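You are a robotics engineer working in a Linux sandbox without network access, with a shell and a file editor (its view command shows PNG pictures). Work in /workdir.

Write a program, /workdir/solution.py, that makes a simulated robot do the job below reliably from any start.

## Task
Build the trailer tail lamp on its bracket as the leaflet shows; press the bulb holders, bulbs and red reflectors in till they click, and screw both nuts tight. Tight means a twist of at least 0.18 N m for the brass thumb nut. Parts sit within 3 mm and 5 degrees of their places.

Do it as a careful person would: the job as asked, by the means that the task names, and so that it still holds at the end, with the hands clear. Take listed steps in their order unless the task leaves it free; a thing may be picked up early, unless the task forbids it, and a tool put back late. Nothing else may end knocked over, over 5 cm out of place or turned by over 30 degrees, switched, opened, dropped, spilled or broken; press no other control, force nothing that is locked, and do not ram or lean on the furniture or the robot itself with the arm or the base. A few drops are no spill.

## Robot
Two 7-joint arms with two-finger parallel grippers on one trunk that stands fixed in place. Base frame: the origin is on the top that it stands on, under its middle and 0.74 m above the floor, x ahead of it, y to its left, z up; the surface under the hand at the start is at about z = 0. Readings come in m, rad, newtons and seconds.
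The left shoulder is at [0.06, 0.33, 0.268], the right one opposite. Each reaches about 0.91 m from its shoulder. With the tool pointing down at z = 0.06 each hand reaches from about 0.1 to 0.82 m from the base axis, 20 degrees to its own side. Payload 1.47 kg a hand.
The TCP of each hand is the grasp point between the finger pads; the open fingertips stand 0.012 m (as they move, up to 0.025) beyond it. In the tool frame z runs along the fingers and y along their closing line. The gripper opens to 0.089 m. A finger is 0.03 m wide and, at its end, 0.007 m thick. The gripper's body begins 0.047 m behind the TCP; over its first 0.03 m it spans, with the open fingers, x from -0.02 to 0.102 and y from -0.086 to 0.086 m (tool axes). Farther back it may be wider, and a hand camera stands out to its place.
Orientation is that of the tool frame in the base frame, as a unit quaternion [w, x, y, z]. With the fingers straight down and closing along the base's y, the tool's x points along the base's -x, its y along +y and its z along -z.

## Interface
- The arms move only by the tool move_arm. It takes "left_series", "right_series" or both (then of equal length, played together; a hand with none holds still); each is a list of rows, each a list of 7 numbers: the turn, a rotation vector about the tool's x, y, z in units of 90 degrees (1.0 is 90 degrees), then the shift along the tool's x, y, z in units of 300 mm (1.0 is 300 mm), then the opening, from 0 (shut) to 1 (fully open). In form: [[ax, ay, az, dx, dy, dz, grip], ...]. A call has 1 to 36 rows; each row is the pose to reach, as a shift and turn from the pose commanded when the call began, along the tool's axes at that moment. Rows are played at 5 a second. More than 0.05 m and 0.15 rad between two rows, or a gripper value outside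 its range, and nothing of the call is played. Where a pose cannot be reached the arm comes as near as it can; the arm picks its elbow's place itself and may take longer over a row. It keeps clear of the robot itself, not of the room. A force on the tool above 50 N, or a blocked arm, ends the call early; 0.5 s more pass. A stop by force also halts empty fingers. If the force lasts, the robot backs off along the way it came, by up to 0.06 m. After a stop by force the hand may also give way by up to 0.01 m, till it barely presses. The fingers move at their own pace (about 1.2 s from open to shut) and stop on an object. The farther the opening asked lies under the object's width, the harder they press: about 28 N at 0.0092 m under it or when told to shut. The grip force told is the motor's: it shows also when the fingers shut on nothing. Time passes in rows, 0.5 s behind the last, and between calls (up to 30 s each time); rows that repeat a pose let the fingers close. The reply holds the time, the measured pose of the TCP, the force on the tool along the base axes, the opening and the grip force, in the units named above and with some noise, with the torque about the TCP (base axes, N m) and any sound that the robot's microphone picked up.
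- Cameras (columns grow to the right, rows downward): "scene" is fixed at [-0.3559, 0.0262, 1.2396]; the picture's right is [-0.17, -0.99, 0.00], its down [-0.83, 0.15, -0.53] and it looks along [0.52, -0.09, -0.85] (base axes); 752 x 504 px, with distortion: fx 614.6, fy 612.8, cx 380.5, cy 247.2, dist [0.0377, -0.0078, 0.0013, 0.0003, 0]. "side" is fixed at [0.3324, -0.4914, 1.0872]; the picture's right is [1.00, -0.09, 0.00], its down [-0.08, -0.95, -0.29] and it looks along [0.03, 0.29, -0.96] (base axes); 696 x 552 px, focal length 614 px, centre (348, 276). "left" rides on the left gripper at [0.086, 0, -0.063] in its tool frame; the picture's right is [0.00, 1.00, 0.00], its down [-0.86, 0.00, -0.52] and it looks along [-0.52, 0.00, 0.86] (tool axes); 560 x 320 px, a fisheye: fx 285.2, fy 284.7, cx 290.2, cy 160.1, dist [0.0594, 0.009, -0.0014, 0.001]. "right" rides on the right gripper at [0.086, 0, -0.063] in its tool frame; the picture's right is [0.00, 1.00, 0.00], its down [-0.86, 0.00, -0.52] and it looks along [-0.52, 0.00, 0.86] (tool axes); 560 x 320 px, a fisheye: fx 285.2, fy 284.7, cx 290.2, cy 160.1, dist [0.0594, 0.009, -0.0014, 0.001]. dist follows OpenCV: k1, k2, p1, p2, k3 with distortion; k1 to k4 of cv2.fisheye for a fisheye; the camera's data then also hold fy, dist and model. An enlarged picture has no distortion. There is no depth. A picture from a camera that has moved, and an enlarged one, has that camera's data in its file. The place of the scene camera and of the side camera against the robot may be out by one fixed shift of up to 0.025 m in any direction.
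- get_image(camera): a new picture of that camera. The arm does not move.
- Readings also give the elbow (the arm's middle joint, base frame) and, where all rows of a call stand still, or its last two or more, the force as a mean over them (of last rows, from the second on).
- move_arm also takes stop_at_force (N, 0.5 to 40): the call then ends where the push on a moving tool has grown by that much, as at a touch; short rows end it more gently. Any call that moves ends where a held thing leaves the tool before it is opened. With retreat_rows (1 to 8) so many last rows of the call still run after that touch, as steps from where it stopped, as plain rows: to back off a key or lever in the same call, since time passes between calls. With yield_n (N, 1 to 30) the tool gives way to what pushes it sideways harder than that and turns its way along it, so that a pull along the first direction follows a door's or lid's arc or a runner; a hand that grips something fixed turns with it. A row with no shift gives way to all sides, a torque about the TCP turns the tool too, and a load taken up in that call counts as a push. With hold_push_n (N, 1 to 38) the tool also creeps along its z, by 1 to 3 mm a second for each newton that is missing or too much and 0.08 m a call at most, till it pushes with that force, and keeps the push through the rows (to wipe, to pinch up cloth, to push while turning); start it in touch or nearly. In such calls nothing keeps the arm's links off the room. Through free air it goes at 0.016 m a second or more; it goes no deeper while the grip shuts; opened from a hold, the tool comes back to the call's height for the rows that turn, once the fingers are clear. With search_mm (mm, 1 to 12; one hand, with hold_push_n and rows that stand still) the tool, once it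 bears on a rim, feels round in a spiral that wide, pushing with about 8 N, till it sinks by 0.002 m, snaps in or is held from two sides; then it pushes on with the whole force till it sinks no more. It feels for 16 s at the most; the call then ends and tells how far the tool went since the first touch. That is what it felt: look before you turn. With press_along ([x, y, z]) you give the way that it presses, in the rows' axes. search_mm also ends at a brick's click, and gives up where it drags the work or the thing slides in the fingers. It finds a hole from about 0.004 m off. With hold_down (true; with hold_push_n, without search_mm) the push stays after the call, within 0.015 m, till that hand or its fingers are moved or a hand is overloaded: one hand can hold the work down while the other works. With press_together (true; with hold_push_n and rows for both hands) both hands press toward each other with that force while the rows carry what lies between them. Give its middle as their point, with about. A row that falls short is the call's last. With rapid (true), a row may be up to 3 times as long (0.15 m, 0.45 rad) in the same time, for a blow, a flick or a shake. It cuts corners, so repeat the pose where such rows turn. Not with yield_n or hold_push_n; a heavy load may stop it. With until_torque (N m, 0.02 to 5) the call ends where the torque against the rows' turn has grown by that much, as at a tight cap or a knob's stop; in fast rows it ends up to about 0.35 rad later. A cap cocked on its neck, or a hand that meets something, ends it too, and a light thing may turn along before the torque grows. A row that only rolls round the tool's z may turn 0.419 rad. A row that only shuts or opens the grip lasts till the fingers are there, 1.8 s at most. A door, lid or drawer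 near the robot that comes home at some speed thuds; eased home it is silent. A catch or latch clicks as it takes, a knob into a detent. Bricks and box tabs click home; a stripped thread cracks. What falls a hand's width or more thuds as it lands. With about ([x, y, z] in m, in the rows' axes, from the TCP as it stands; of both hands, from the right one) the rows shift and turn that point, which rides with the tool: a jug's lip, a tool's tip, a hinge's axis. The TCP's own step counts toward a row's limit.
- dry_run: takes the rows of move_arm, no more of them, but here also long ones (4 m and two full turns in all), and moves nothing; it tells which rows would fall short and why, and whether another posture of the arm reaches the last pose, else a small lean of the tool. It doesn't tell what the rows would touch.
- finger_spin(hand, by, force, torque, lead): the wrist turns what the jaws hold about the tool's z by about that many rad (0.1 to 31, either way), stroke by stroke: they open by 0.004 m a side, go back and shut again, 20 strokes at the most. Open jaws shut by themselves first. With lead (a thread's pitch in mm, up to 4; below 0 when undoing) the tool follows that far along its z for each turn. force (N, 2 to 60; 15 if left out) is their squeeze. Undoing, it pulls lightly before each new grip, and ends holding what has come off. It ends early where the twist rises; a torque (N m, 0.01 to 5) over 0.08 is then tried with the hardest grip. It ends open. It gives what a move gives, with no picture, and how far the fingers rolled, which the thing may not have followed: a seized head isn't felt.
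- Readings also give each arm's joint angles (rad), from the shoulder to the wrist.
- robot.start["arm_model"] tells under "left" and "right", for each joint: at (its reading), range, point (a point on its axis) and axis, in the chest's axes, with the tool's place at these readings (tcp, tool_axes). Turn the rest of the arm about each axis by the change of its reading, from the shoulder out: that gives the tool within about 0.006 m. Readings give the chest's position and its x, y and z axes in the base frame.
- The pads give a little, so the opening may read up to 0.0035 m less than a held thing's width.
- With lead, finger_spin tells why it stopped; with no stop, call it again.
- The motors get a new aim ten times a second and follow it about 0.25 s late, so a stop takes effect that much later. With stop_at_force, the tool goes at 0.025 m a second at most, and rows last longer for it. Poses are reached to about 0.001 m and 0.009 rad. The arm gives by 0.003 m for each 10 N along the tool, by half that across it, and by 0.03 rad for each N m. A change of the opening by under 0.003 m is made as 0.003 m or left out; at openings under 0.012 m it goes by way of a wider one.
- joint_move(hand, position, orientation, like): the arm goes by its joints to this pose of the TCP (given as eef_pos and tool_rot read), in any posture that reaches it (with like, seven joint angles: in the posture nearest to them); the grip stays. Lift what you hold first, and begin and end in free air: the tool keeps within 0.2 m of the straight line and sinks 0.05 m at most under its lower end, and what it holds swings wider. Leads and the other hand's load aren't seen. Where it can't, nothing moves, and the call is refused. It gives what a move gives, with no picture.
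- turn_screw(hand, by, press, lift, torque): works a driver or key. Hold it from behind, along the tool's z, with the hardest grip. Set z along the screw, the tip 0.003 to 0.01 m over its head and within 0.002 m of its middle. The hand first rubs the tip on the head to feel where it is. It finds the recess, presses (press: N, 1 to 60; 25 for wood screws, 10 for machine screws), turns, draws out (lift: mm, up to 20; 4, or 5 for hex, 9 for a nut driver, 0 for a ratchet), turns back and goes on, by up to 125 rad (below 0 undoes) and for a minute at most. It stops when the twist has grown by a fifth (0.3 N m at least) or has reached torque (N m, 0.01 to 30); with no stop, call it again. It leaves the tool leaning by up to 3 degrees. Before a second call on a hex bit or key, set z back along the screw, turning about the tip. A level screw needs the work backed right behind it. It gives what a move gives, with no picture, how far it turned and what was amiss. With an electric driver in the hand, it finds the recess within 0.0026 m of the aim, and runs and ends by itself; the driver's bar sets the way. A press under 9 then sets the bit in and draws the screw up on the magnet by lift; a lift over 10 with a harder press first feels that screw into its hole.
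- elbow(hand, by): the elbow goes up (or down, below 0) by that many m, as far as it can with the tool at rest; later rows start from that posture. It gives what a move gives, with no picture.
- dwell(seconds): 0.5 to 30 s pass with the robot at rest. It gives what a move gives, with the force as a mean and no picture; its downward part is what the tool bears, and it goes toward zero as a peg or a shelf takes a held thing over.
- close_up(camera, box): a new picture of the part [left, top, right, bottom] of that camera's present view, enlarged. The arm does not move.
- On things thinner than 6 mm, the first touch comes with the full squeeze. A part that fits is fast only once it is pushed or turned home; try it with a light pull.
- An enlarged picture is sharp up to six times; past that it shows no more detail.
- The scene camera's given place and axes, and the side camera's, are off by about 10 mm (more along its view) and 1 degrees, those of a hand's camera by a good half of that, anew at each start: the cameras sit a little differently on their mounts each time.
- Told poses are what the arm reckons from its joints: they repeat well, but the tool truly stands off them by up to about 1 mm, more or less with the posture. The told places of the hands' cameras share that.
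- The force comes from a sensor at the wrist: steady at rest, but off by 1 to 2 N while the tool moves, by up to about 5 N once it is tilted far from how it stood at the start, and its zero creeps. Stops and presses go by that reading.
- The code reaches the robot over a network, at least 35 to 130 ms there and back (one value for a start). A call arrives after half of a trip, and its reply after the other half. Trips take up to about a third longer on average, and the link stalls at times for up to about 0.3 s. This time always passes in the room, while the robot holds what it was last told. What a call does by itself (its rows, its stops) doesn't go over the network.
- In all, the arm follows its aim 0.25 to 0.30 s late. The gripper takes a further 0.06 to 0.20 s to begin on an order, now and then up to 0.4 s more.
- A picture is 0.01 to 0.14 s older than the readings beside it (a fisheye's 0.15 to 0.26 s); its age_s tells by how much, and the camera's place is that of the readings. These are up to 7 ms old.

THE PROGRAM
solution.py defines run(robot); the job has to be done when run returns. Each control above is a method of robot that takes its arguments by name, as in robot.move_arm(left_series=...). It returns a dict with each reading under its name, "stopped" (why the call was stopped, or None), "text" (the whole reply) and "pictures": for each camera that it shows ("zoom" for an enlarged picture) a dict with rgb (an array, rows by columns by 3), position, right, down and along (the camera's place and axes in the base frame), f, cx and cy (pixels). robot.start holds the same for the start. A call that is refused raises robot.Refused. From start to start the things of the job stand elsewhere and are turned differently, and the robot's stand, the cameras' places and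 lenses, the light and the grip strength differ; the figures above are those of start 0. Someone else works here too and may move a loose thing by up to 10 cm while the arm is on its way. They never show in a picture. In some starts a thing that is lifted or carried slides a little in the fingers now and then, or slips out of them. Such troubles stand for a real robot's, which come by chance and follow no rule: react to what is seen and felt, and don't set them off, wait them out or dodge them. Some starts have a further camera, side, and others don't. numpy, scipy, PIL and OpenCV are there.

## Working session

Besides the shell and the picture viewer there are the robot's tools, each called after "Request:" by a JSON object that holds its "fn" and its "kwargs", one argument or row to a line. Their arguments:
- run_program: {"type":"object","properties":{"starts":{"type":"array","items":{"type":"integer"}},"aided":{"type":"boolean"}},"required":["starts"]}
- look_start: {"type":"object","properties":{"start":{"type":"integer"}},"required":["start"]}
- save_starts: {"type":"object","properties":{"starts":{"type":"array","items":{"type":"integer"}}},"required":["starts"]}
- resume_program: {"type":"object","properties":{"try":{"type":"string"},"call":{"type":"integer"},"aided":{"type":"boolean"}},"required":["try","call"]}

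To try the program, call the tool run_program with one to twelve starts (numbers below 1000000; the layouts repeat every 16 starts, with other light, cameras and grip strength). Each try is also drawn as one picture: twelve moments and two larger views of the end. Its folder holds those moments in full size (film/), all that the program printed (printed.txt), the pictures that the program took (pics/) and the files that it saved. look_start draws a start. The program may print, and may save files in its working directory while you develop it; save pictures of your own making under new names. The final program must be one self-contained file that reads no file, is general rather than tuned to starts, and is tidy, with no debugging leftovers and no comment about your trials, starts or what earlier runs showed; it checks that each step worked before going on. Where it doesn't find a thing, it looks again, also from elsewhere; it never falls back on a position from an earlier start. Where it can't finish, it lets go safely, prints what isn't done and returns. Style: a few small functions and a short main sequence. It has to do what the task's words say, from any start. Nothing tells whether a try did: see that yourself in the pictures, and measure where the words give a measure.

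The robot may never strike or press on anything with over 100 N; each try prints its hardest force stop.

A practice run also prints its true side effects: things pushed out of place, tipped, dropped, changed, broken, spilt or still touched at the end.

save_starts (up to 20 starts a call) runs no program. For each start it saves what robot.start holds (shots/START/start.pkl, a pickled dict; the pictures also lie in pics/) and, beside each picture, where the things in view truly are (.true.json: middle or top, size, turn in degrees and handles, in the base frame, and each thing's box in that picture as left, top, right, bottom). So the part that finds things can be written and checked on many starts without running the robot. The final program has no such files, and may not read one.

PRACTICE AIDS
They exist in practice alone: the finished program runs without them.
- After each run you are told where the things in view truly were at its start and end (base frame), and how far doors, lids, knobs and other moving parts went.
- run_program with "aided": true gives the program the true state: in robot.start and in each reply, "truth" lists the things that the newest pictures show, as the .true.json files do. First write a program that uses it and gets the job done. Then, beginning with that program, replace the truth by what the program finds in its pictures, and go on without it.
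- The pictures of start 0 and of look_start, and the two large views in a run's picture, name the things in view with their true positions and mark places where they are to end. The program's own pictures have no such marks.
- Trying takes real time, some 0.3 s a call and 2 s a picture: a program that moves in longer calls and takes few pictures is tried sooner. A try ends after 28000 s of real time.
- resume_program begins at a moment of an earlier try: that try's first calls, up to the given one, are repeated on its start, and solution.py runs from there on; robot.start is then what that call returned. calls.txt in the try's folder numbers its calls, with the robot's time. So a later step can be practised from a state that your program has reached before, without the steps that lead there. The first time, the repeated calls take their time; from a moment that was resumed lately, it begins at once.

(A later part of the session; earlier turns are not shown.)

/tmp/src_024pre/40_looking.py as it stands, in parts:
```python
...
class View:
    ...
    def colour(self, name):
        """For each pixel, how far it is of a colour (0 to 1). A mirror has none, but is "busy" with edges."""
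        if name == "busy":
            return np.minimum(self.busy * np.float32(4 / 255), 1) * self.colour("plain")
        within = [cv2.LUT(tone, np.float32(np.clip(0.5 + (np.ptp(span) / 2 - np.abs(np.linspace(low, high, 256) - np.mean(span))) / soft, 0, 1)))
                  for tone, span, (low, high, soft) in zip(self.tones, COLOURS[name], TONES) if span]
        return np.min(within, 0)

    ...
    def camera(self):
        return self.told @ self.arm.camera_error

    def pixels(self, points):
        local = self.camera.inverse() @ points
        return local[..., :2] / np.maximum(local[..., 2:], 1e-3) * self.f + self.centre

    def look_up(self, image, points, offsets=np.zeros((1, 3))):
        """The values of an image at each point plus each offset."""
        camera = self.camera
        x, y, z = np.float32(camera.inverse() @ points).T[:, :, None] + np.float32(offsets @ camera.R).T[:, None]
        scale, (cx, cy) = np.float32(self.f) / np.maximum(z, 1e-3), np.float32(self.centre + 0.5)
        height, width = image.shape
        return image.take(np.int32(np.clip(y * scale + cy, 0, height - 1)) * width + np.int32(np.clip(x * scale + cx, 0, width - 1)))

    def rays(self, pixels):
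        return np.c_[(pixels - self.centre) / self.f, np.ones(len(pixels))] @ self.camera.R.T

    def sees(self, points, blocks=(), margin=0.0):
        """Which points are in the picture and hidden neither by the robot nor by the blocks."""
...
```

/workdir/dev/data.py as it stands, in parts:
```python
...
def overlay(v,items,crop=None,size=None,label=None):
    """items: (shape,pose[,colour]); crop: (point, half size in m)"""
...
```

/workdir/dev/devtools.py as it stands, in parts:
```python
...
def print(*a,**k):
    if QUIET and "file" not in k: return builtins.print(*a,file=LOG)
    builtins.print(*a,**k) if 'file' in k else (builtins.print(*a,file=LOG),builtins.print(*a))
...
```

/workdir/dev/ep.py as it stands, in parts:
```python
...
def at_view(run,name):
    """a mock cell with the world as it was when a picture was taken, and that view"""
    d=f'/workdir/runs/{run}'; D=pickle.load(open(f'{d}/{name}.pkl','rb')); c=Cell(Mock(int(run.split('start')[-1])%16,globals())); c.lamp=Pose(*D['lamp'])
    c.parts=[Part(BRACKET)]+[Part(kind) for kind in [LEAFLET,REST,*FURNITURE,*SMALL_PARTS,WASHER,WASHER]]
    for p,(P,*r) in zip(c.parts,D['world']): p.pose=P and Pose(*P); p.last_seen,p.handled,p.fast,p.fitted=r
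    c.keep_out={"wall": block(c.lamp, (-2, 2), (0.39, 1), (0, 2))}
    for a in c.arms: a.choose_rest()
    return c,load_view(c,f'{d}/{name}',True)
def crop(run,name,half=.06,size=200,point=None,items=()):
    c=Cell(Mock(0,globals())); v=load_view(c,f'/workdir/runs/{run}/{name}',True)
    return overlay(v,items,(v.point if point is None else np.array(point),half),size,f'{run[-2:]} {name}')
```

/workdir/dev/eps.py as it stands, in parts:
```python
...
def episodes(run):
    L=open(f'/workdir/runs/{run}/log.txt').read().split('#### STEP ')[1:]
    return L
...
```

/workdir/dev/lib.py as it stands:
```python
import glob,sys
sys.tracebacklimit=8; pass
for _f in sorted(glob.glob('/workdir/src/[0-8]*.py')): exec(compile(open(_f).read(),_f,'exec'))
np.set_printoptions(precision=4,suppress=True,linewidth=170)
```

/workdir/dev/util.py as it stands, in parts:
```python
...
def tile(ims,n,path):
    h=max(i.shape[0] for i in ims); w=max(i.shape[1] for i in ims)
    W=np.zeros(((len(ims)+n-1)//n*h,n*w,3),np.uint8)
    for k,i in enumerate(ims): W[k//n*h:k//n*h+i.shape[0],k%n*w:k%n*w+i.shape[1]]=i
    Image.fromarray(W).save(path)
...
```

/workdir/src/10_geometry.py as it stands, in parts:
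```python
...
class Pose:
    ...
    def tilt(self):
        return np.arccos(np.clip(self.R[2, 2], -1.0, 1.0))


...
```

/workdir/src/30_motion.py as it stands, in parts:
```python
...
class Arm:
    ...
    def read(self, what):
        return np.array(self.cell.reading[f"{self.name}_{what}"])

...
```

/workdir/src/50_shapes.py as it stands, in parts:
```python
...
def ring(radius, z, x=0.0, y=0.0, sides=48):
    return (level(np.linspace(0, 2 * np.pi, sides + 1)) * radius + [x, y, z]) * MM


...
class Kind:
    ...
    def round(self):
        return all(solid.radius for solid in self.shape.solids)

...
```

```bash
cd /workdir; cat src/85_handling.py src/89_main.py; cat dev/drop.py dev/e14.py dev/mk.sh dev/ep.py dev/eps.py
```

```text
# ---------------------------------------------------------------- handling the parts

def go(arm, posture):
    if not arm.travel(posture):
        raise Trouble(f"the {arm.name} arm finds no way")


def look_close(arm, kind, pose):
    return View(arm, pose @ kind.shape.middle, 0.4 if kind.round else 0.7)


def pick_up(cell, part, plan):
    """Look at the part from just above, grip it and lift it. False where it is not where the plan has it."""
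    arm, kind = plan.arm, part.kind
    arm.set_fingers(plan.opening)
    go(arm, plan.above_source)
    view = look_close(arm, kind, plan.source)
    poses = [plan.source] + [kind.turned(plan.source, [0, np.pi, 0])] * (part.handled and not kind.flat)
    score, pose = max((examine([view], kind, grounded(cell, part, p), cell.blocks([part]), height=0.0002) for p in poses), key=lambda f: f[0])
    if score < 0.8 * SURE:
        part.lose()
        update(cell, view)
        return False
    part.pose = pose
    if np.abs(pose @ kind.shape.skin - plan.source @ kind.shape.skin).max() > 0.005:
        return False
    tool = pose @ plan.grab
    arm.home_in(backed(tool, 0.05))
    if arm.feel(tool.p - backed(tool, 0.05).p, 5, 0.005) and (tool.p - arm.pose.p) @ tool.R[:, 2] > 0.002:
        part.lose()
        raise Trouble(f"the fingers met something beside the {part}")
    arm.correct(tool)
    arm.set_fingers(0)
    part.handled = True
    if abs(arm.opening + 0.0005 - plan.width) > 0.003:
        arm.set_fingers(plan.opening)
        part.lose()
        raise Trouble(f"the fingers did not close on the {part}")
    arm.load, arm.in_hand = part, plan.hold.inverse().shifted((tool.p - arm.pose.p) @ tool.R * [1, 0, 1])
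    part.lose()
    arm.move(raised(tool, 0.06), 0.015)
    return True


def check_load(arm, doubt=0):
    """Take a picture of what the hand holds and see how far it has slid down; with doubt, also sideways."""
    kind, tool = arm.load.kind, arm.pose
    held, across, found = tool @ arm.in_hand, tool.R[:, 1], []
    view, axes = View(arm, held @ kind.shape.middle, 0.7), np.array([np.cross(across, UP), across, UP]).T
    aside, down, lean = ((0.0001, 0.003, 0.002), (0.002, 0.0002, 0.002), (0.002, 0.002, 0.03))[doubt]
    spread = [aside, 0.002, down, 0.002, lean if kind.round else 0.03, 0.003]
    for drop in (0.0, 0.004, 0.008):
        pose = fit([view], kind.shape, held.shifted(-UP * drop), spread, np.array([3, 2, 1.5, 1, 0.6, 0.4]) * MM, axes=axes)
        found.append((match_edges(view, kind.shape, pose, 0.0005, ())[2].mean() - 10 * np.linalg.norm(pose.p - held.p), pose))
    score, pose = max(found, key=lambda f: f[0])
    if score > HUNCH:
        arm.in_hand = tool.inverse() @ pose.shifted(UP * min(0.0, held.p[2] - pose.p[2]))
    return view


def lamp_in(view, blocks):
    """The bracket's pose as the arm that took the view has to reckon it, just here."""
    cell = view.arm.cell
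    spread, reaches = [0.001, 0.001, 0.0005, 0.002, 0.002, 0.003], np.array([2, 1.5, 1, 0.6, 0.5]) * MM
    return fit([view], BRACKET.shape, cell.lamp, spread, reaches, cell.blocks([first(cell, BRACKET)]) + blocks)


def let_go(arm):
    part, arm.load = arm.load, None
    part.pose = squared(part.kind, arm.pose @ arm.in_hand)
    arm.set_fingers(arm.plan.width + 0.009)
    arm.move(arm.hover or raised(arm.aim, HOVER), 0.015)


def set_down(arm, target):
    """Lower the load onto the bench in the target pose, and let go."""
    part = arm.load
    check_load(arm)
    arm.move((target @ arm.in_hand.inverse()).shifted(UP * 0.02))
    if not arm.feel(-UP * 0.03, 2.5, 0.0015):
        raise Trouble(f"the {part} did not meet the bench")
    let_go(arm)
    part.pose = target


def insert(arm, step, target):
    """Lower the load into its seat, giving way or feeling round for the way in where it catches; and let go."""
    cell, part = arm.cell, arm.load
    for attempt in range(3):
        view = check_load(arm, attempt)
        lamp = lamp_in(view, part.kind.shape.blocks(arm.pose @ arm.in_hand))
        seat = Pose(step.seat(lamp).p, turn(UP * (lamp.yaw - cell.lamp.yaw)) @ target.R)
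        tool = seat @ arm.in_hand.inverse()
        arm.home_in(tool.shifted(UP * (step.entry + 0.008)))
        arm.feel(-UP * (step.entry + 0.012))
        for way_in in [{"yield_n": 1}] * part.kind.round + [{"search_mm": 3 + attempt}]:
            if arm.pose.p[2] - tool.p[2] > step.play:
                arm.push(7, 3, **way_in)
                arm.push(1.5, 1.5, yield_n=1)
        if arm.pose.p[2] - tool.p[2] < step.play:
            let_go(arm)
            part.pose = seat
            return
        arm.move(tool.shifted(UP * step.entry), 0.012)
        arm.move(arm.hover)
    raise Trouble(f"the {part} does not go into its seat")


def check_seat(arm, part, step):
    """Look at a part that should be in its seat, if need be from other sides too, and take its pose from the picture."""
    cell, kind, seat = arm.cell, part.kind, step.seat(arm.cell.lamp)
    for attempt in range(4):
        view = look_at(cell.arms, part.middle, 0.2, 0.6, 0.6, whim=2.0) if attempt else look_close(arm, kind, seat)
        fits = [examine([view], kind, seat.shifted(UP * z), cell.blocks([part]), 0.0006, 0.003, 0.02)
                for z in (0, 0.003, 0.006, step.entry) if view]
        score, pose = max(fits, key=lambda f: f[0], default=(0.0, None))
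        if score > HUNCH:
            part.pose = pose
            return
    part.lose()


def work_above(cell, part, height, opening, leans=(0.0,)):
    """Bring an empty hand over a part in its seat. Gives the arm, and the tool pose with the fingertips at a height."""
    tools, costs, found = [], [], []
    for yaw, lean in itertools.product(cell.lamp.yaw + around(24), leans):
        tool = downward([0, 0, 0], yaw, lean)
        tools.append(tool.shifted([*part.pose.p[:2], height] - tool @ [-0.014 * np.sign(lean), 0, tip_reach(opening)]))
        costs.append(10 * abs(lean))
    for arm in cell.arms:
        numbers, more, postures = reach(arm, tools, lambda tool: raised(tool, 0.05), (opening,), [part])
        found += zip(np.array(costs)[numbers] + more + 0.1 * arm.distance(postures) + 0.5 * arm.resting, [arm] * len(more), numbers, postures)
    for _, arm, k, posture in sorted(found, key=lambda f: f[0])[:4]:
        arm.set_fingers(opening)
        if arm.travel(posture):
            return arm, tools[k]
    raise Trouble(f"no arm can work above the {part}")


def press_home(cell, part, step):
    """Push on the part with the fingertips, harder and harder, till it clicks or is felt to be home."""
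    top = step.seat(cell.lamp).p[2] + part.kind.shape.skin[:, 2].max()
    arm, tool = work_above(cell, part, top, step.fingers, np.arange(-3, 7) * 0.2)
    arm.home_in(tool.shifted(UP * (step.entry + 0.003)))
    clicks = cell.clicks
    if arm.feel(-UP * (step.entry + 0.008), 3) and arm.pose.p[2] - tool.p[2] < step.play + 0.003:
        for force in (12, 17, 22, 27, 32, 38, 38):
            if cell.clicks == clicks:
                arm.push(force, 2, yield_n=1.2)
        arm.push(1.5, 2.5, yield_n=1.2)
        part.fast = cell.clicks > clicks or abs(arm.pose.p[2] - tool.p[2]) < 0.0005
    arm.move(arm.hover, 0.015)
    return arm


def screw_tight(cell, part, step):
    """Spin the nut down its stud till the twist reaches its mark."""
    arm, tool = work_above(cell, part, step.seat(cell.lamp).p[2] + 0.01, 0.036)
    arm.move(tool.shifted(UP * 0.025))
    turned = 0.0
    while turned < 20 * np.pi and not part.fast:
        arm.home_in(tool)
        reply = arm.heed(cell.call("finger_spin", hand=arm.name, by=4 * np.pi, lead=1.25, torque=0.25), None)
        arm.asked, tool = arm.opening, Pose(tool.p, downward(tool.p, arm.pose.yaw).R)
        turned, part.fast = turned + max(abs(reply["fingers rolled"]), 3.0), "rose to the torque" in reply["text"]
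    arm.move(Pose(arm.hover.p, arm.aim.R), 0.015)
    return arm


def put_back(plan):
    """Set a load down again: where it came from, else on an open place, else gently on whatever is below."""
    arm, part = plan.arm, plan.arm.load
    stance = plan.source.shifted(-plan.source.p * [1, 1, 0] - UP * (plan.source @ part.kind.shape.skin)[:, 2].min())
    spots = itertools.islice(free_spots(arm.cell, part, plan.source), 6)
    targets = [plan.source] + [upright(spot, yaw) @ stance for spot, _ in spots for yaw in around(12)]
    tools = [target @ plan.hold for target in targets]
    numbers, costs, postures = reach(arm, tools, lambda tool: raised(tool, 0.06), (plan.opening,), [part])
    for k in np.argsort(costs + 2 * (numbers > 0))[:6]:
        if arm.travel(postures[k]):
            return set_down(arm, targets[numbers[k]])
    arm.feel(-UP * arm.aim.p[2], 2.5, 0.005)
    let_go(arm)
    part.lose()


def recover(cell, trouble):
    """After a trouble: back off, and free the hand of what it still holds."""
    print(f"{trouble}; trying again")
    for arm in cell.arms:
        for attempt in range(4):
            try:
                arm.move(arm.hover or arm.aim.shifted(UP * 0.02 * (not arm.resting)), 0.015)
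                if arm.load:
                    put_back(arm.plan)
                break
            except (Trouble, cell.robot.Refused):
                arm.hover = None
        if arm.load:
            raise Stuck(f"the {arm.load} cannot be set down")


# ---------------------------------------------------------------- the job

class Step:
    """Where a part belongs on the bracket, how far above that it may first touch, and how far it goes in freely (mm)."""

    def __init__(self, kind, place, entry, play, finish=None, fingers=0):
        self.kind, self.place, self.finish = kind, np.array(place) * MM, finish
        self.entry, self.play, self.fingers = entry * MM, play * MM, fingers * MM

    def seat(self, lamp):
        return lamp @ upright(self.place)

    def holds(self, lamp, part, tilt):
        """Whether the part is in this seat, and leans by no more than an angle."""
        pose = self.seat(lamp).inverse() @ part.pose
        return np.hypot(*pose.p[:2]) < 0.003 and -0.003 < pose.p[2] < self.play + 0.003 and pose.tilt < tilt


STEPS = [Step(GASKET, (0, 0, 14), 56, 5),
         *[Step(kind, (x, 0, 4.5), 14, 7, press_home, 12) for kind, x in zip(HOLDERS, SOCKETS)],
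         *[Step(CUP, (x, 0, 18), 15, 3) for x in SOCKETS],
         *[Step(kind, (x, 0, 20.5), 24, 5, press_home) for kind, x in zip(BULBS, SOCKETS)],
         *[Step(kind, (x, 0, 37), 27, 3.5) for kind, x in zip(LENSES, SOCKETS)],
         Step(COVER, (0, 0, 18), 58, 3),
         *[Step(WASHER, (x, 0, 52), 18, 6) for x in STUDS],
         *[Step(NUT, (x, 0, 55), 15, 11, screw_tight) for x in STUDS],
         *[Step(REFLECTOR, (x, PEG_LINE, 4), 7, 4, press_home, 16) for x in STUDS]]


def move_on(cell, part, step, whim):
    """Pick a part up and bring it to its seat, or to a place from where that can be done."""
    plan, fitting = plan_next(cell, part, step, whim)
    plan.arm.plan = plan
    if pick_up(cell, part, plan):
        part.seat, part.fast, clicks = step.seat(cell.lamp), False, cell.clicks
        go(plan.arm, plan.above_target)
        if fitting:
            insert(plan.arm, step, plan.target)
            part.fast = cell.clicks > clicks
            check_seat(plan.arm, part, step)
        else:
            set_down(plan.arm, plan.target)


def install(cell, step):
    """Get one part into its seat and fast there, however many moves and second tries that takes."""
    spare = [part for part in cell.parts if part.kind is step.kind and not part.fitted]
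    part = min(spare, key=lambda part: np.linalg.norm(part.middle - step.seat(cell.lamp).p) if part.pose else np.inf)
    troubles = finishes = 0
    for _ in range(20):
        try:
            look_for(cell, part)
            loose = step.finish and not part.fast
            if not step.holds(cell.lamp, part, 0.16 if loose else 0.12) or loose and finishes == 3:
                finishes = 0
                move_on(cell, part, step, 0.3 * troubles)
            elif loose:
                finishes += 1
                check_seat(step.finish(cell, part, step), part, step)
            else:
                part.pose, part.fitted = step.seat(cell.lamp), True
                return
        except (Trouble, cell.robot.Refused) as trouble:
            troubles += 1
            recover(cell, trouble)
    raise Stuck(f"the {part} could not be fitted")


def get_bearings(cell):
    for _ in range(3):
        try:
            return survey(cell)
        except (Trouble, cell.robot.Refused) as trouble:
            recover(cell, trouble)
    raise Stuck("the bench could not be surveyed")


def run(robot):
    cell, left = Cell(robot), list(STEPS)
    try:
        get_bearings(cell)
        while left:
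            install(cell, left[0])
            left.pop(0)
        print("The lamp is built.")
    except (Stuck, Trouble, robot.Refused) as trouble:
        print(f"Stopped: {trouble}. Not fitted: {', '.join(step.kind.name for step in left)}.")
    for arm in cell.arms:
        if arm.rest is not None and not arm.resting:
            with suppress(Trouble, robot.Refused):
                arm.park()
# practice only: let go of the load on the way, to exercise the recovery
RNG=np.random.default_rng()
def fumble(arm,plan):
    a=arm.aim; b=arm.chain.poses(plan.above_target[None])[0]; way=b.p-a.p; n=np.linalg.norm(way[:2])
    mode=RNG.choice(['lift','early','early','late'])
    if mode=='late':
        nodes=arm.route(plan.above_target)
        if nodes:
            for q in nodes[:-1]: arm.swing(q)
            arm.swing(arm.joints+(nodes[-1]-arm.joints)*RNG.uniform(.4,.95))
    by=unit(way*[1,1,0])*.05+UP*.02 if mode=='early' else UP*.005
    rows=np.array(arm.rows(arm.aim.shifted(by),.012)); rows[1:,6]=min(1,(plan.width+.012)/FULL_OPEN); rows=np.r_[rows,rows[-1:].repeat(3,0)]
    if mode!='early': rows[:,6]=rows[-1,6]
    part=arm.load; log(f'@@@@ DROP {part} {mode} from {arm.pose@arm.in_hand.p}')
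    arm.cell.call('move_arm',**{arm.name+'_series':rows.tolist()}); arm.aim=arm.pose; arm.hover=None
    arm.set_fingers(0)
_ptl=places_to_look
def places_to_look(cell,part): return itertools.islice(_ptl(cell,part),9) if part.handled else _ptl(cell,part)
def rescue(cell,part,step):
    dropped=False; troubles=0
    for _ in range(9):
        try:
            look_for(cell,part)
            log('@@ at',_pp(part.pose),part.middle)
            if dropped and step.holds(cell.lamp,part,.16): log('@@ in its seat')
            plan,fitting=plan_next(cell,part,step,.3*troubles); arm=plan.arm; arm.plan=plan
            if pick_up(cell,part,plan):
                if not dropped:
                    dropped=True; part.seat=step.seat(cell.lamp); fumble(arm,plan)
                if fitting:
                    stance=part.kind.resting(0); spots=itertools.islice(free_spots(cell,part,plan.source),8)
                    targets=[upright(s,y)@stance for s,_ in spots for y in around(12)]
                    n,c,q=reach(arm,[t@plan.hold for t in targets],lambda t:raised(t,.06),(plan.width+.009,),[part])
                    if len(n) and arm.travel(q[np.argmin(c)]):
                        check_load(arm,2); set_down(arm,targets[n[np.argmin(c)]])
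                    else: put_back(plan)
                    return 'OK'
                go(arm,plan.above_target); set_down(arm,plan.target)
        except (Trouble,cell.robot.Refused) as t:
            troubles+=1; recover(cell,t)
    return 'LOOP'
def run(robot):
    LIMIT.update(total=2600,step=9999); cell=Cell(robot)
    try:
        get_bearings(cell); done=set()
        order=[2,4,7,10,14,16,18,3,5,8,11,15,17,19,1,6,9,12]; RNG.shuffle(order); order.insert(RNG.integers(4,12),0); order.insert(RNG.integers(4,12),13)
        for k in order:
            step=STEPS[k]; spare=[p for p in cell.parts if p.kind is step.kind and id(p) not in done and p.pose]
            if not spare: continue
            part=spare[0]; done.add(id(part)); t=cell.reading['clock']; log(f'#### STEP {k} {part} at call {cell.n} clock {t:.0f}')
            try: r=rescue(cell,part,step)
            except Stuck as e:
                r=f'STUCK {e}'
                if not part.pose: part.kind=Kind('gone',part.kind.shape); part.handled=False
            log(f'@@@@ RESULT {part}: {r} in {cell.reading["clock"]-t:.0f}s')
    except Watchdog: print('WATCHDOG')
QUIET.append(1)
#!/bin/bash
# mk.sh exp.py : library + dev tools + experiment -> solution.py
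cd /workdir; cat src/[0-8]*.py dev/devtools.py "$@" > solution.py; python3 -m py_compile solution.py
exec(open('rec.py').read())
def at_view(run,name):
    """a mock cell with the world as it was when a picture was taken, and that view"""
    d=f'/workdir/runs/{run}'; D=pickle.load(open(f'{d}/{name}.pkl','rb')); c=Cell(Mock(int(run.split('start')[-1])%16,globals())); c.lamp=Pose(*D['lamp'])
    c.parts=[Part(BRACKET)]+[Part(kind) for kind in [LEAFLET,REST,*FURNITURE,*SMALL_PARTS,WASHER,WASHER]]
    for p,(P,*r) in zip(c.parts,D['world']): p.pose=P and Pose(*P); p.last_seen,p.handled,p.fast,p.fitted=r
    c.keep_out={"wall": block(c.lamp, (-2, 2), (0.39, 1), (0, 2))}
    for a in c.arms: a.choose_rest()
    return c,load_view(c,f'{d}/{name}',True)
def crop(run,name,half=.06,size=200,point=None,items=()):
    c=Cell(Mock(0,globals())); v=load_view(c,f'/workdir/runs/{run}/{name}',True)
    return overlay(v,items,(v.point if point is None else np.array(point),half),size,f'{run[-2:]} {name}')
import sys,re
def episodes(run):
    L=open(f'/workdir/runs/{run}/log.txt').read().split('#### STEP ')[1:]
    return L
if __name__=='__main__':
    run=sys.argv[1]; pat=sys.argv[2]; W=int(sys.argv[3]) if sys.argv[3:] else 150; full=sys.argv[4:]
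    for i,e in enumerate(episodes(run)):
        last=[l for l in e.split('\n') if 'RESULT' in l]
        if re.search(pat,f'#{i} '+(last[0] if last else 'NONE')):
            print(f'---- {run} #{i}')
            for l in e.split('\n'):
                if l and (full or not l.startswith('  ')) and not l.startswith('@@ at') and 'picture' not in l:
                    l=re.sub(r'([\[ ,-])0\.',r'\1.',l); l=re.sub(r' +',' ',l); l=l.replace('twist[. . .]','').replace('plan_next: ','').replace('examine: ','').replace('take_stock: missing','miss'); l=re.sub(r'(\.\d\d\d)\d',r'\1',l); l=re.sub(r' hold \[.*','',l); l=re.sub(r'moved \[.*?\] ','',l)
                    print(l[:W])
```

```bash
cd /workdir/dev; export OMP_NUM_THREADS=1 OPENBLAS_NUM_THREADS=1; cat data.py; cat rec.py; for r in 81 83 88; do python3 eps.py 024_start$r "reflector" 130; done | head -90
```

```text
"""offline access to saved views"""
import pickle,glob,os,types
from PIL import Image
from util import tile
exec(open('/workdir/dev/lib.py').read())
from mock import Mock
def load_view(c,base,calibrated=False):
    d=pickle.load(open(base+'.pkl','rb')); v=View.__new__(View); v.arm=c.arms[d['arm']=='right']
    v.rgb=np.array(Image.open(base+".png").convert("RGB")); v.f,v.centre,v.balls,v.point=d['f'],d['centre'],d['balls'],d['point']
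    v.told,v.tool,v.name,v.d=Pose(*d['told']),Pose(*d['tool']),os.path.basename(base),d
    if calibrated: v.arm.camera_error=Pose(*d['error'])
    v.develop(); return v
def load_run(d):
    s=int(d.split('start')[-1].strip('/')); c=Cell(Mock(s%16,globals())); c.dir=d
    c.views=[load_view(c,f[:-4]) for f in sorted(glob.glob(d+'/v0*.pkl'))]
    if os.path.exists(d+'/truth.pkl'): c.truth=pickle.load(open(d+'/truth.pkl','rb'))
    if os.path.exists(d+'/cal.pkl'):
        k=pickle.load(open(d+'/cal.pkl','rb')); c.lamp=Pose(*k['lamp'])
        for a in c.arms: a.camera_error=Pose(*k[a.name])
    return c
def overlay(v,items,crop=None,size=None,label=None):
    """items: (shape,pose[,colour]); crop: (point, half size in m)"""
    im=v.rgb.astype(np.uint8).copy(); o=np.zeros(2); k=1.
    if crop is not None:
        h=crop[1]*v.f/np.linalg.norm(crop[0]-v.camera.p); o=v.pixels(np.array(crop[0]))-h; k=size/2/h
        im=cv2.warpAffine(im,np.array([[k,0,-o[0]*k],[0,k,-o[1]*k]]),(size,size),flags=cv2.INTER_CUBIC)
    for it in items:
        sh,pose=it[:2]; P=pose@sh.edges(pose.inverse()@v.camera.p)[0]; P=P[v.sees(P)]
        for u in (v.pixels(P)-o)*k: cv2.circle(im,(int(round(u[0]*16)),int(round(u[1]*16))),13,it[2] if len(it)>2 else (0,255,0),-1,cv2.LINE_AA,4)
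    cv2.putText(im,v.name if label is None else label,(2,11),0,.38,(255,0,255),1); return im
RUNS=sorted(glob.glob('/workdir/runs/01[56]_start*'))
def plan(v,F,xs,ys,res,grid=.02,z=0):
    X,Y=np.meshgrid(np.arange(*xs,res),np.arange(ys[1],ys[0],-res)); im=sample(v.rgb,v.pixels(F@np.stack([X,Y,X*0+z],-1))).astype(np.uint8); ov=im.copy()
    for x in np.arange(np.ceil(xs[0]/grid),xs[1]/grid)*grid:
        k=int(round((x-xs[0])/res)); cv2.line(ov,(k,0),(k,9999),(0,255,0),1); cv2.putText(im,'%d'%round(x*1000),(k+1,10),0,.33,(255,0,255),1)
    for y in np.arange(np.ceil(ys[0]/grid),ys[1]/grid)*grid:
        k=int(round((ys[1]-y)/res)); cv2.line(ov,(0,k),(9999,k),(0,255,0),1); cv2.putText(im,'%d'%round(y*1000),(1,k-1),0,.33,(255,0,255),1)
    return cv2.addWeighted(im,.75,ov,.25,0)
exec(open('data.py').read()); import re
def records(d):
    f=open(d+'/rec.pkl','rb'); out=[]
    while 1:
        try: out.append(pickle.load(f))
        except EOFError: return out
def state(d,k=0):
    s=int(d.split('start')[-1]); S=pickle.load(open(f'/workdir/runs/{d}/state{k:02d}.pkl','rb')); c=Cell(Mock(s%16,globals())); c.lamp=Pose(*S['lamp'])
    c.parts=[Part(BRACKET)]+[Part(kind) for kind in [LEAFLET,REST,*FURNITURE,*SMALL_PARTS,WASHER,WASHER]]
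    for p,(P,*r) in zip(c.parts,S['parts']): p.pose=P and Pose(*P); p.last_seen,p.handled,p.fast,p.fitted=r
    c.keep_out={"wall": block(c.lamp, (-2, 2), (0.39, 1), (0, 2))}
    for a,(e,rest,resting,asked,aim) in zip(c.arms,S['arms']): a.camera_error=Pose(*e); a.rest,a.resting=rest,True; c.robot.setq(a.name,rest)
    c.reading=dict(c.robot.r)
    for a in c.arms: a.aim=a.pose
    return c
---- 024_start81 #0
18 reflector at call 78 clock 148
== reflector FIT left cost0.7 slants .00 .00 open0.058  from [.490 .144 .001] to [ .153 -.130 .008 ]
v0087 reflector .79 -> [.490 .144 .000] yaw2.094 tilt0.000
the fingers did not close on the reflector; trying again
miss | hunches 
== reflector FIT left cost0.6 slants .00 .00 open0.058  from [.473 .194 .001] to [ .153 -.130 .008 ]
v0101 reflector .76 -> [.473 .194 .000] yaw-1.833 tilt0.000
v0101 reflector .84 -> [.473 .195 .013] yaw1.309 tilt3.142
== reflector RELAY left cost2.8 slants .98 .59 open0.058  from [.473 .195 .013] to [.405 .203 .02 ]
v0106 reflector .90 -> [.473 .193 .014 ] yaw1.047 tilt3.142
v0106 reflector .94 -> [.473 .194 .000] yaw-2.094 tilt0.000
== reflector FIT left cost0.7 slants .00 .00 open0.058  from [.473 .194 .000] to [ .153 -.130 .008 ]
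v0111 reflector .79 -> [.473 .193 .000] yaw-1.309 tilt0.000
v0111 reflector .83 -> [.473 .194 .013] yaw1.833 tilt3.142
== reflector RELAY left cost2.9 slants .98 .59 open0.058  from [.473 .194 .013] to [.371 .276 .02 ]
v0116 reflector .92 -> [.473 .193 .014 ] yaw1.047 tilt3.142
v0116 reflector .95 -> [.473 .194 .000] yaw-2.094 tilt0.000
== reflector FIT left cost0.7 slants .00 .00 open0.058  from [.473 .194 .000] to [ .153 -.130 .008 ]
v0121 reflector .78 -> [.473 .194 .000] yaw1.571 tilt0.000
v0121 reflector .82 -> [.473 .195 .013] yaw-1.571 tilt3.142
== reflector RELAY left cost2.9 slants .98 .59 open0.058  from [.473 .195 .013] to [.405 .203 .02 ]
v0126 reflector .93 -> [.473 .193 .014 ] yaw1.047 tilt3.142
v0126 reflector .95 -> [.473 .194 .000] yaw-2.094 tilt0.000
== reflector FIT left cost0.6 slants .00 .00 open0.058  from [.473 .194 .000] to [ .153 -.130 .008 ]
v0131 reflector .79 -> [.473 .193 .000] yaw1.571 tilt0.000
v0131 reflector .84 -> [.473 .194 .013] yaw-1.571 tilt3.142
== reflector RELAY right cost3.0 slants .98 .59 open0.058  from [.473 .194 .013] to [.362 .266 .02 ]
v0140 reflector .93 -> [.473 .193 .013] yaw1.047 tilt3.142
v0140 reflector .97 -> [.474 .194 .000] yaw-2.094 tilt0.000
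@@@@ RESULT reflector: LOOP in 162s
---- 024_start81 #3
19 reflector at call 185 clock 387
plan_next raised Stuck: no arm can take the reflector from where it lies
@@@@ RESULT reflector: STUCK no arm can take the reflector from where it lies in 0s
---- 024_start83 #3
19 reflector at call 231 clock 401
== reflector FIT left cost0.3 slants .00 .00 open0.058  from [.630 .558 .000] to [.271 .124 .008 ]
v0235 reflector .79 -> [.631 .559 .000] yaw2.880 tilt0.000
the fingers did not close on the reflector; trying again
miss | hunches orange bulb .49 [.72 .767], orange bulb .40 [.874 .151], orange bulb .33 [-.291 -.068]
plan_next raised Stuck: no arm can take the reflector from where it lies
@@@@ RESULT reflector: STUCK no arm can take the reflector from where it lies in 21s
---- 024_start83 #7
18 reflector at call 327 clock 545
== reflector FIT left cost0.2 slants .00 .00 open0.058  from [.647 .398 . ] to [.440 .293 .008 ]
v0331 reflector .76 -> [.647 .398 .000] yaw-.785 tilt0.000
@@@@ DROP reflector lift from [.647 .397 .060]
check_load: v0340 shift [-2.1 -.3 1.3] turn [-. -.098 . ] edges .63
check_load: v0342 shift [ . -.1 .4] turn [-. -.001 . ] edges .59
@@@@ RESULT reflector: OK in 31s
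---- 024_start88 #14
19 reflector at call 817 clock 1522
== reflector FIT left cost0.5 slants .00 .00 open0.058  from [.574 .277 .001] to [ .303 -.169 .008 ]
v0823 reflector .75 -> [.574 .277 .000] yaw1.047 tilt0.000
v0823 reflector .90 -> [.575 .278 .013] yaw-2.094 tilt3.142
== reflector RELAY left cost2.3 slants .98 .59 open0.058  from [.575 .278 .013] to [.566 .273 .02 ]
v0828 reflector .91 -> [.574 .278 .013] yaw-1.833 tilt3.142
v0828 reflector .94 -> [.574 .277 .000] yaw1.309 tilt0.000
== reflector FIT left cost0.2 slants .00 .00 open0.058  from [.574 .277 .000] to [ .303 -.169 .008 ]
v0833 reflector .76 -> [.574 .277 .000] yaw1.047 tilt0.000
v0833 reflector .88 -> [.575 .278 .013] yaw-2.094 tilt3.142
== reflector RELAY left cost2.3 slants .98 .59 open0.058  from [.575 .278 .013] to [.566 .273 .02 ]
v0838 reflector .92 -> [.574 .278 .013] yaw-1.833 tilt3.142
v0838 reflector .84 -> [.574 .277 .000] yaw1.309 tilt0.000
@@@@ DROP reflector early from [.574 .278 .074 ]
the reflector slipped out of the fingers; trying again
miss white holder, white bulb, reflector | hunches white bulb .37 [ .581 -.42 ], white holder .30 [ .582 -.403], white bulb .33 [ 
miss reflector | hunches white bulb .37 [ .581 -.42 ], white holder .30 [ .582 -.403], white bulb .33 [ .582 -.421], white holder 
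miss reflector | hunches white bulb .37 [ .581 -.42 ], white holder .30 [ .582 -.403], white bulb .33 [ .582 -.421], white holder 
miss reflector | hunches white bulb .37 [ .581 -.42 ], white holder .30 [ .582 -.403], white bulb .33 [ .582 -.421], white holder 
miss reflector | hunches white bulb .37 [ .581 -.42 ], white holder .30 [ .582 -.403], white bulb .33 [ .582 -.421], white holder 
miss reflector | hunches white bulb .37 [ .581 -.42 ], white holder .30 [ .582 -.403], white bulb .33 [ .582 -.421], white holder 
miss reflector | hunches white bulb .37 [ .581 -.42 ], white holder .30 [ .582 -.403], white bulb .33 [ .582 -.421], white holder 
miss reflector | hunches white bulb .37 [ .581 -.42 ], white holder .30 [ .582 -.403], white bulb .33 [ .582 -.421], white holder 
miss reflector | hunches white bulb .37 [ .581 -.42 ], white holder .30 [ .582 -.403], white bulb .33 [ .582 -.421], white holder 
@@@@ RESULT gone: STUCK the reflector is nowhere to be seen in 112s
---- 024_start88 #15
18 reflector at call 877 clock 1634
== reflector FIT left cost0.2 slants .00 .00 open0.058  from [ .390 .397 -. ] to [.303 .070 .008 ]
v0881 reflector .77 -> [.390 .398 .000] yaw1.571 tilt0.000
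@@@@ DROP reflector late from [.337 .121 .080]
check_load: v0896 shift [-.8 .5 1.2] turn [ . -.094 . ] edges .57
check_load: v0898 shift [-. -.1 -. ] turn [. . .] edges .60
@@@@ RESULT reflector: OK in 36s
```

```bash
cd /workdir/dev; export OMP_NUM_THREADS=1 OPENBLAS_NUM_THREADS=1; cat > t60.py <<'E'
exec(open('ep.py').read())
ims=[]
run='024_start88'
import glob
for n in ['v0823','v0828']:
    ims.append(crop(run,n,.04,260))
fs=sorted(glob.glob(f'/workdir/runs/{run}/v08[4-7]*.pkl'))
print([os.path.basename(f) for f in fs])
for f in fs[:6]:
    n=os.path.basename(f)[:-4]; ims.append(crop(run,n,.14,260))
Image.fromarray(tile(ims,4)).save('/tmp/a.png')
E
timeout 200 python3 -u t60.py; cat util.py lib.py
```

```text
['v0853.pkl', 'v0856.pkl', 'v0859.pkl', 'v0862.pkl', 'v0865.pkl', 'v0868.pkl', 'v0871.pkl', 'v0874.pkl', 'v0877.pkl']
import json,glob,pickle,numpy as np,cv2
from PIL import Image
def start(s): return pickle.load(open(f'/workdir/shots/{s}/start.pkl','rb'))
def truth(s):
    T={}
    for f in glob.glob(f'/workdir/shots/{s}/pics/*.true.json'):
        for t in json.load(open(f))['things']: T[(t['name'],tuple(t['centre']))]=t
    return list(T.values())
def loadpic(base):
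    p=json.load(open(base+'.json'))
    for k in ('position','right','down','along','dist'):
        if k in p: p[k]=np.array(p[k])
    p['rgb']=np.array(Image.open(base+'.png').convert('RGB'))
    return p
def project(p,P):
    d=np.asarray(P,float)-p['position']
    x,y,z=d@p['right'],d@p['down'],d@p['along']
    m=p.get('model')
    if m=='fisheye':
        r=np.hypot(x,y)+1e-12; t=np.arctan2(r,z); k=p['dist']
        td=t*(1+k[0]*t**2+k[1]*t**4+k[2]*t**6+k[3]*t**8)
        u,v=x/r*td,y/r*td
    else:
        z=np.where(z>1e-3,z,1e-3)
        u,v=x/z,y/z
        if m=='radial':
            k=p['dist']; r2=np.minimum(u*u+v*v,2); s=1+k[0]*r2+k[1]*r2**2+k[4]*r2**3
            u,v=u*s+2*k[2]*u*v+k[3]*(r2+2*u*u), v*s+k[2]*(r2+2*v*v)+2*k[3]*u*v
    return np.stack([p['f']*u+p['cx'],p.get('fy',p['f'])*v+p['cy']],-1)
def ortho(p,x0,x1,y0,y1,res,z=0):
    X,Y=np.meshgrid(np.arange(x1,x0,-res),np.arange(y1,y0,-res),indexing='ij')
    uv=project(p,np.stack([X,Y,np.full_like(X,z)],-1)).astype(np.float32)
    return cv2.remap(p['rgb'],uv[...,0],uv[...,1],cv2.INTER_LINEAR)
def tile(ims,n,path):
    h=max(i.shape[0] for i in ims); w=max(i.shape[1] for i in ims)
    W=np.zeros(((len(ims)+n-1)//n*h,n*w,3),np.uint8)
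    for k,i in enumerate(ims): W[k//n*h:k//n*h+i.shape[0],k%n*w:k%n*w+i.shape[1]]=i
    Image.fromarray(W).save(path)
from scipy.spatial.transform import Rotation as Rot
np.set_printoptions(precision=4,suppress=True,linewidth=150)
def plane(p,o,ex,ey,x0,x1,y0,y1,res,grid=0.02):
    X,Y=np.meshgrid(np.arange(x0,x1,res),np.arange(y1,y0,-res))
    uv=project(p,np.array(o)+X[...,None]*np.array(ex)+Y[...,None]*np.array(ey)).astype(np.float32)
    im=cv2.remap(p['rgb'],uv[...,0],uv[...,1],cv2.INTER_CUBIC)
    if grid:
        ov=im.copy()
        for x in np.arange(np.ceil(x0/grid),x1/grid)*grid:
            c=int(round((x-x0)/res)); cv2.line(ov,(c,0),(c,9999),(0,255,0),1); cv2.putText(im,'%d'%round(x*1000),(c+1,10),0,.33,(255,0,255),1)
        for y in np.arange(np.ceil(y0/grid),y1/grid)*grid:
            c=int(round((y1-y)/res)); cv2.line(ov,(0,c),(9999,c),(0,255,0),1); cv2.putText(im,'%d'%round(y*1000),(1,c-1),0,.33,(255,0,255),1)
        im=cv2.addWeighted(im,.75,ov,.25,0)
    return im
def pose(st,h):
    q=st[h+'_tool_rot']; return np.array(st[h+'_eef_pos']),Rot.from_quat([*q[1:],q[0]]).as_matrix()
import glob,sys
sys.tracebacklimit=8; pass
for _f in sorted(glob.glob('/workdir/src/[0-8]*.py')): exec(compile(open(_f).read(),_f,'exec'))
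np.set_printoptions(precision=4,suppress=True,linewidth=170)Traceback (most recent call last):
  File "/workdir/dev/t60.py", line 11, in <module>
    Image.fromarray(tile(ims,4)).save('/tmp/a.png')
                    ~~~~^^^^^^^
TypeError: tile() missing 1 required positional argument: 'path'
```

View /tmp/a.png

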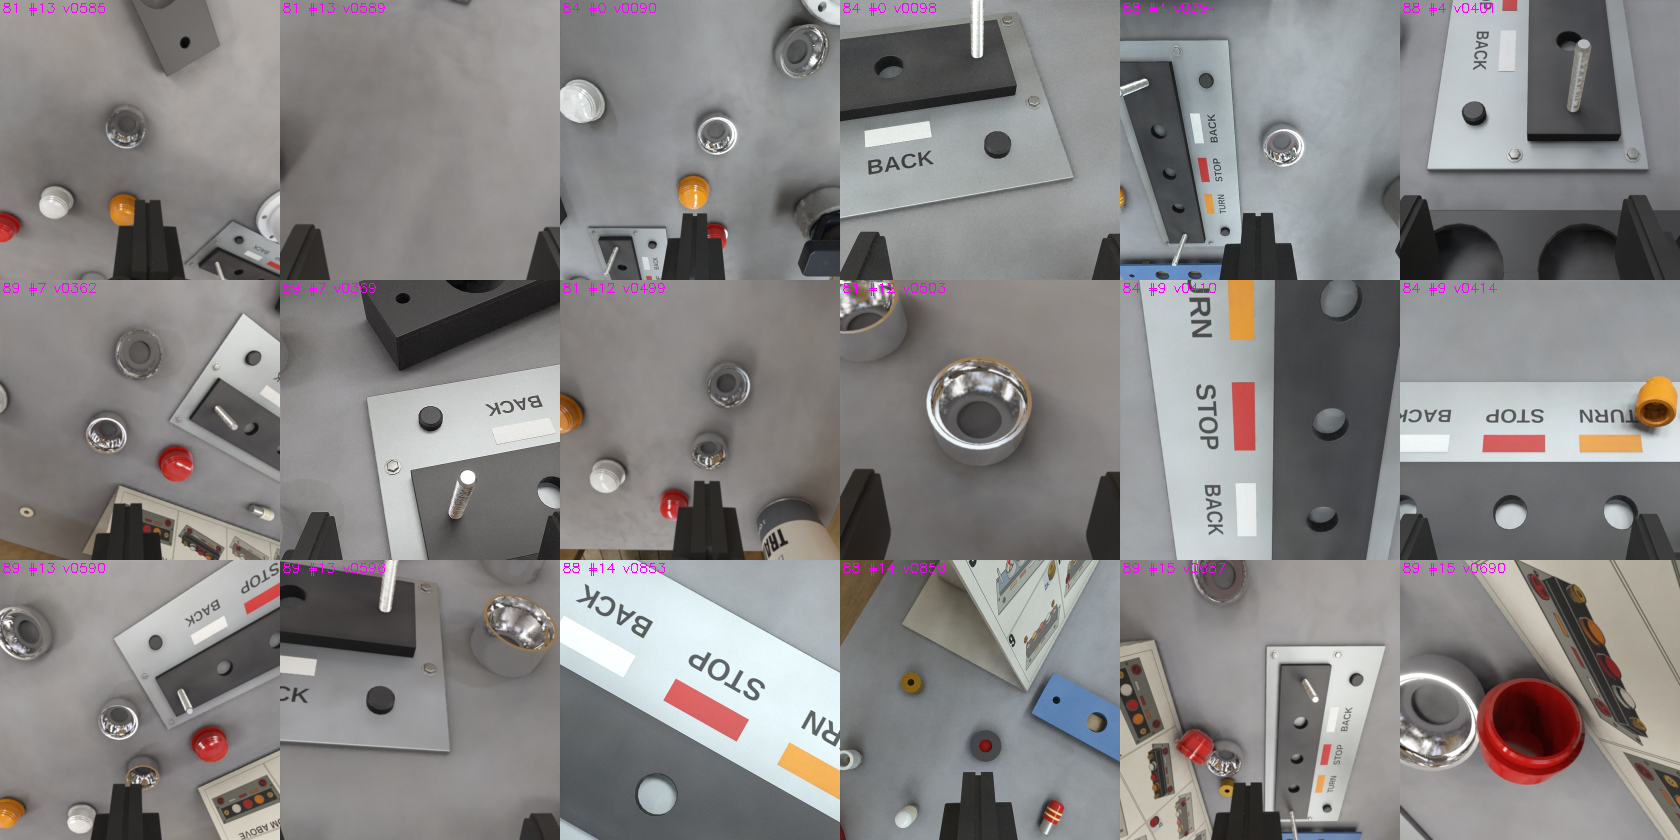

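```bash
cd /workdir/dev; export OMP_NUM_THREADS=1 OPENBLAS_NUM_THREADS=1; cat > t60.py <<'E'
exec(open('ep.py').read())
ims=[]
run='024_start88'
for n in ['v0823','v0828']:
    ims.append(crop(run,n,.04,280))
c,v=at_view(run,'v0856')
P=np.array([.574,.278,.013]); print(v.point, v.camera.p)
# find the red centre near the middle
red=v.colour('red'); h,w=red.shape; ys,xs=np.nonzero(red>.7); px=v.pixels(v.point); d=np.hypot(xs-px[0],ys-px[1]); m=d<d.min()+25
ray=v.rays(np.array([[xs[m].mean(),ys[m].mean()]]))[0]; Q=v.camera.p+ray*(.014-v.camera.p[2])/ray[2]; print(Q)
for n in ['v0856','v0859','v0862','v0865','v0868','v0871']:
    c,v=at_view(run,n); print(n,v.sees(Q[None]),v.camera.p)
    if v.sees(Q[None])[0]:
        ims.append(overlay(v,[],(Q,.04),280,n))
        for r in (0,4,12,17): 
            pts=Q+ring(r,0,sides=8); print(r,[np.round(v.look_up(v.colour(k),pts).mean(),2) for k in ('red','dark')],[np.round(v.look_up(t,pts).mean()) for t in v.tones])
tile(ims,4,'/tmp/a.png')
E
timeout 200 python3 -u t60.py
```

```text
[0.5747 0.2282 0.    ] [0.5461 0.2736 0.2925]
[0.5394 0.2719 0.014 ]
v0856 [ True] [0.5461 0.2736 0.2925]
0 [np.float32(1.0), np.float32(0.0)] [np.float64(43.0), np.float64(211.0), np.float64(106.0), np.float64(102.0)]
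4 [np.float32(1.0), np.float32(0.0)] [np.float64(43.0), np.float64(213.0), np.float64(96.0), np.float64(92.0)]
12 [np.float32(0.0), np.float32(1.0)] [np.float64(200.0), np.float64(8.0), np.float64(56.0), np.float64(54.0)]
17 [np.float32(0.0), np.float32(1.0)] [np.float64(199.0), np.float64(9.0), np.float64(55.0), np.float64(54.0)]
v0859 [ True] [0.5729 0.2824 0.2923]
0 [np.float32(1.0), np.float32(0.0)] [np.float64(43.0), np.float64(187.0), np.float64(105.0), np.float64(99.0)]
4 [np.float32(1.0), np.float32(0.0)] [np.float64(43.0), np.float64(188.0), np.float64(95.0), np.float64(90.0)]
12 [np.float32(0.0), np.float32(1.0)] [np.float64(190.0), np.float64(5.0), np.float64(58.0), np.float64(55.0)]
17 [np.float32(0.0), np.float32(1.0)] [np.float64(193.0), np.float64(6.0), np.float64(58.0), np.float64(55.0)]
v0862 [ True] [0.6076 0.19   0.2719]
0 [np.float32(1.0), np.float32(0.0)] [np.float64(43.0), np.float64(117.0), np.float64(108.0), np.float64(104.0)]
4 [np.float32(0.98), np.float32(0.0)] [np.float64(43.0), np.float64(138.0), np.float64(95.0), np.float64(92.0)]
12 [np.float32(0.0), np.float32(1.0)] [np.float64(189.0), np.float64(4.0), np.float64(70.0), np.float64(66.0)]
17 [np.float32(0.0), np.float32(1.0)] [np.float64(203.0), np.float64(3.0), np.float64(69.0), np.float64(65.0)]
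v0865 [ True] [0.6075 0.3395 0.2116]
0 [np.float32(0.0), np.float32(0.0)] [np.float64(40.0), np.float64(50.0), np.float64(156.0), np.float64(161.0)]
4 [np.float32(0.37), np.float32(0.0)] [np.float64(41.0), np.float64(105.0), np.float64(121.0), np.float64(123.0)]
12 [np.float32(0.0), np.float32(0.54)] [np.float64(193.0), np.float64(13.0), np.float64(83.0), np.float64(78.0)]
17 [np.float32(0.0), np.float32(0.59)] [np.float64(194.0), np.float64(13.0), np.float64(82.0), np.float64(74.0)]
v0868 [ True] [0.367  0.207  0.2719]
0 [np.float32(1.0), np.float32(0.0)] [np.float64(44.0), np.float64(230.0), np.float64(86.0), np.float64(93.0)]
4 [np.float32(1.0), np.float32(0.0)] [np.float64(44.0), np.float64(220.0), np.float64(71.0), np.float64(76.0)]
12 [np.float32(0.0), np.float32(1.0)] [np.float64(76.0), np.float64(6.0), np.float64(43.0), np.float64(46.0)]
17 [np.float32(0.0), np.float32(1.0)] [np.float64(52.0), np.float64(4.0), np.float64(42.0), np.float64(46.0)]
v0871 [False] [0.4091 0.4247 0.2217]
```

View /tmp/a.png

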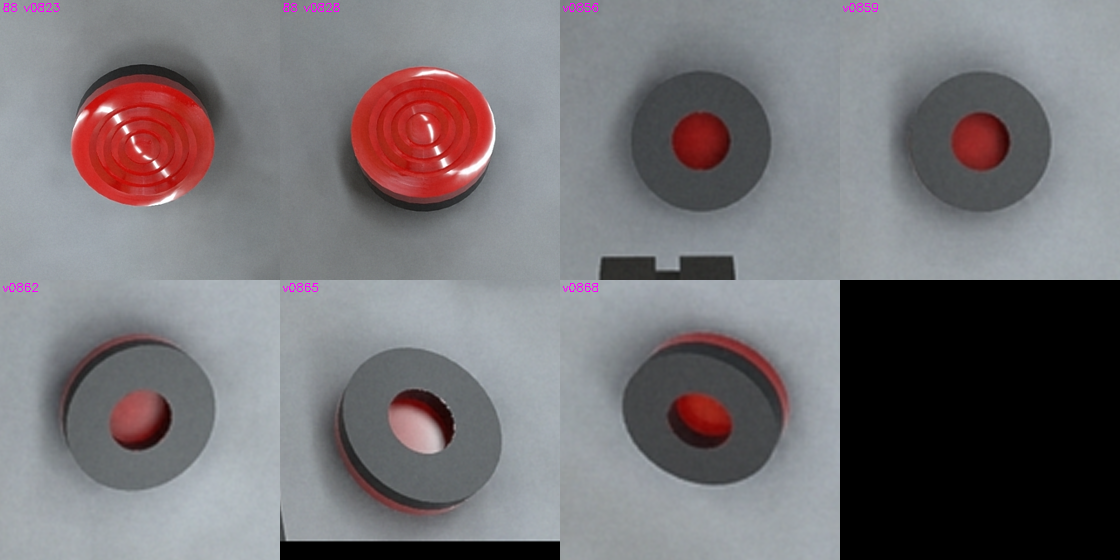

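```bash
cd /workdir/dev; cat > t61.py <<'E'
import re,glob,sys,collections
from eps import episodes
T=collections.defaultdict(list)
for d in sorted(glob.glob('/workdir/runs/'+sys.argv[1]+'_start*')):
    run=d.split('/')[-1]
    for i,e in enumerate(episodes(run)):
        m=re.search(r'@@@@ DROP (.*?) (lift|early|late)',e); r=re.search(r'RESULT .*?: (\w+)',e)
        if not m: continue
        after=e[m.end():]; tilts=re.findall(r'@@ at.*?tilt([\d.]+)',after)
        s=''.join('U' if float(t)<.3 else 'I' if float(t)>2.8 else 'L' for t in tilts)
        T[m[1].split()[-1]].append(f"{run[-2:]}#{i}{m[2][0:2]}:{s or '-'}{'' if r and r[1]=='OK' else '!'+(r[1] if r else '?')}")
for k,v in T.items(): print(k,' '.join(v))
E
python3 t61.py 024
```

```text
lens 80#0li:- 80#6la:- 81#8la:- 81#9li:- 81#14ea:U 83#1ea:U 83#13li:- 83#18ea:IIIIIIUI!LOOP 84#13li:- 84#14la:- 84#19ea:IUIIIUIU!LOOP 88#3ea:ILIILILL!LOOP 88#11ea:IUIUIUIU!LOOP 88#17la:- 89#9la:- 89#15ea:LUU!STUCK 89#17ea:LILIIIII!LOOP
holder 80#1la:- 81#7li:- 81#17la:- 81#18ea:LU 83#0ea:LLU 83#2ea:L 83#16la:- 84#6ea:L!STUCK 84#16li:- 84#17la:- 88#1ea:LLU 88#7la:- 88#19la:- 89#2ea:L!STUCK 89#8la:- 89#11li:-
bulb 80#2la:LU 80#4la:U 80#5ea:LU 81#11ea:LU 81#16ea:LLLLU 81#19la:U 83#10ea:UILU 83#11la:U 84#8ea:LU 84#10li:U 84#12ea:ILU 88#0ea:LLU 88#10ea:LU 88#16ea:LU 89#5la:U 89#12ea:LLUU 89#16ea:LU
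cup 80#3li:- 80#8la:- 81#4li:- 81#12ea:ILLUIU 81#13ea:LLLLLLLL!LOOP 83#8li:- 83#9la:- 83#12la:- 84#0ea:LLLLLLLL!LOOP 84#9ea:LLIU 84#15li:- 88#4ea:LLLLLLLL!LOOP 88#5li:- 88#18la:- 89#7ea:LLLLLLLL!LOOP 89#13ea:LIU 89#18li:-
cover 80#7ea:U 81#10ea:U 83#5li:- 84#11la:- 88#9la:- 89#10la:-
gasket 80#9ea:U!? 81#5li:- 83#4ea:U 84#5ea:U 88#8la:- 89#6ea:U
nut 81#1ea:UI!STUCK 81#2ea:I!STUCK 83#6la:- 83#15ea:ILLLLU 84#3li:- 84#7ea:U 88#2la:- 88#12ea:U 89#1ea:LU 89#14ea:U
washer 81#6ea:U!STUCK 81#15ea:UUUUUUUU!LOOP 83#14la:- 83#17ea:UUUUUU 84#1ea:U!STUCK 84#2la:- 88#6la:- 88#13ea:UUUUUUU 89#0ea:UU 89#3la:-
reflector 83#7li:- 84#4ea:U 84#18ea:IU 88#14ea:-!STUCK 88#15la:- 89#4li:- 89#19la:-
```

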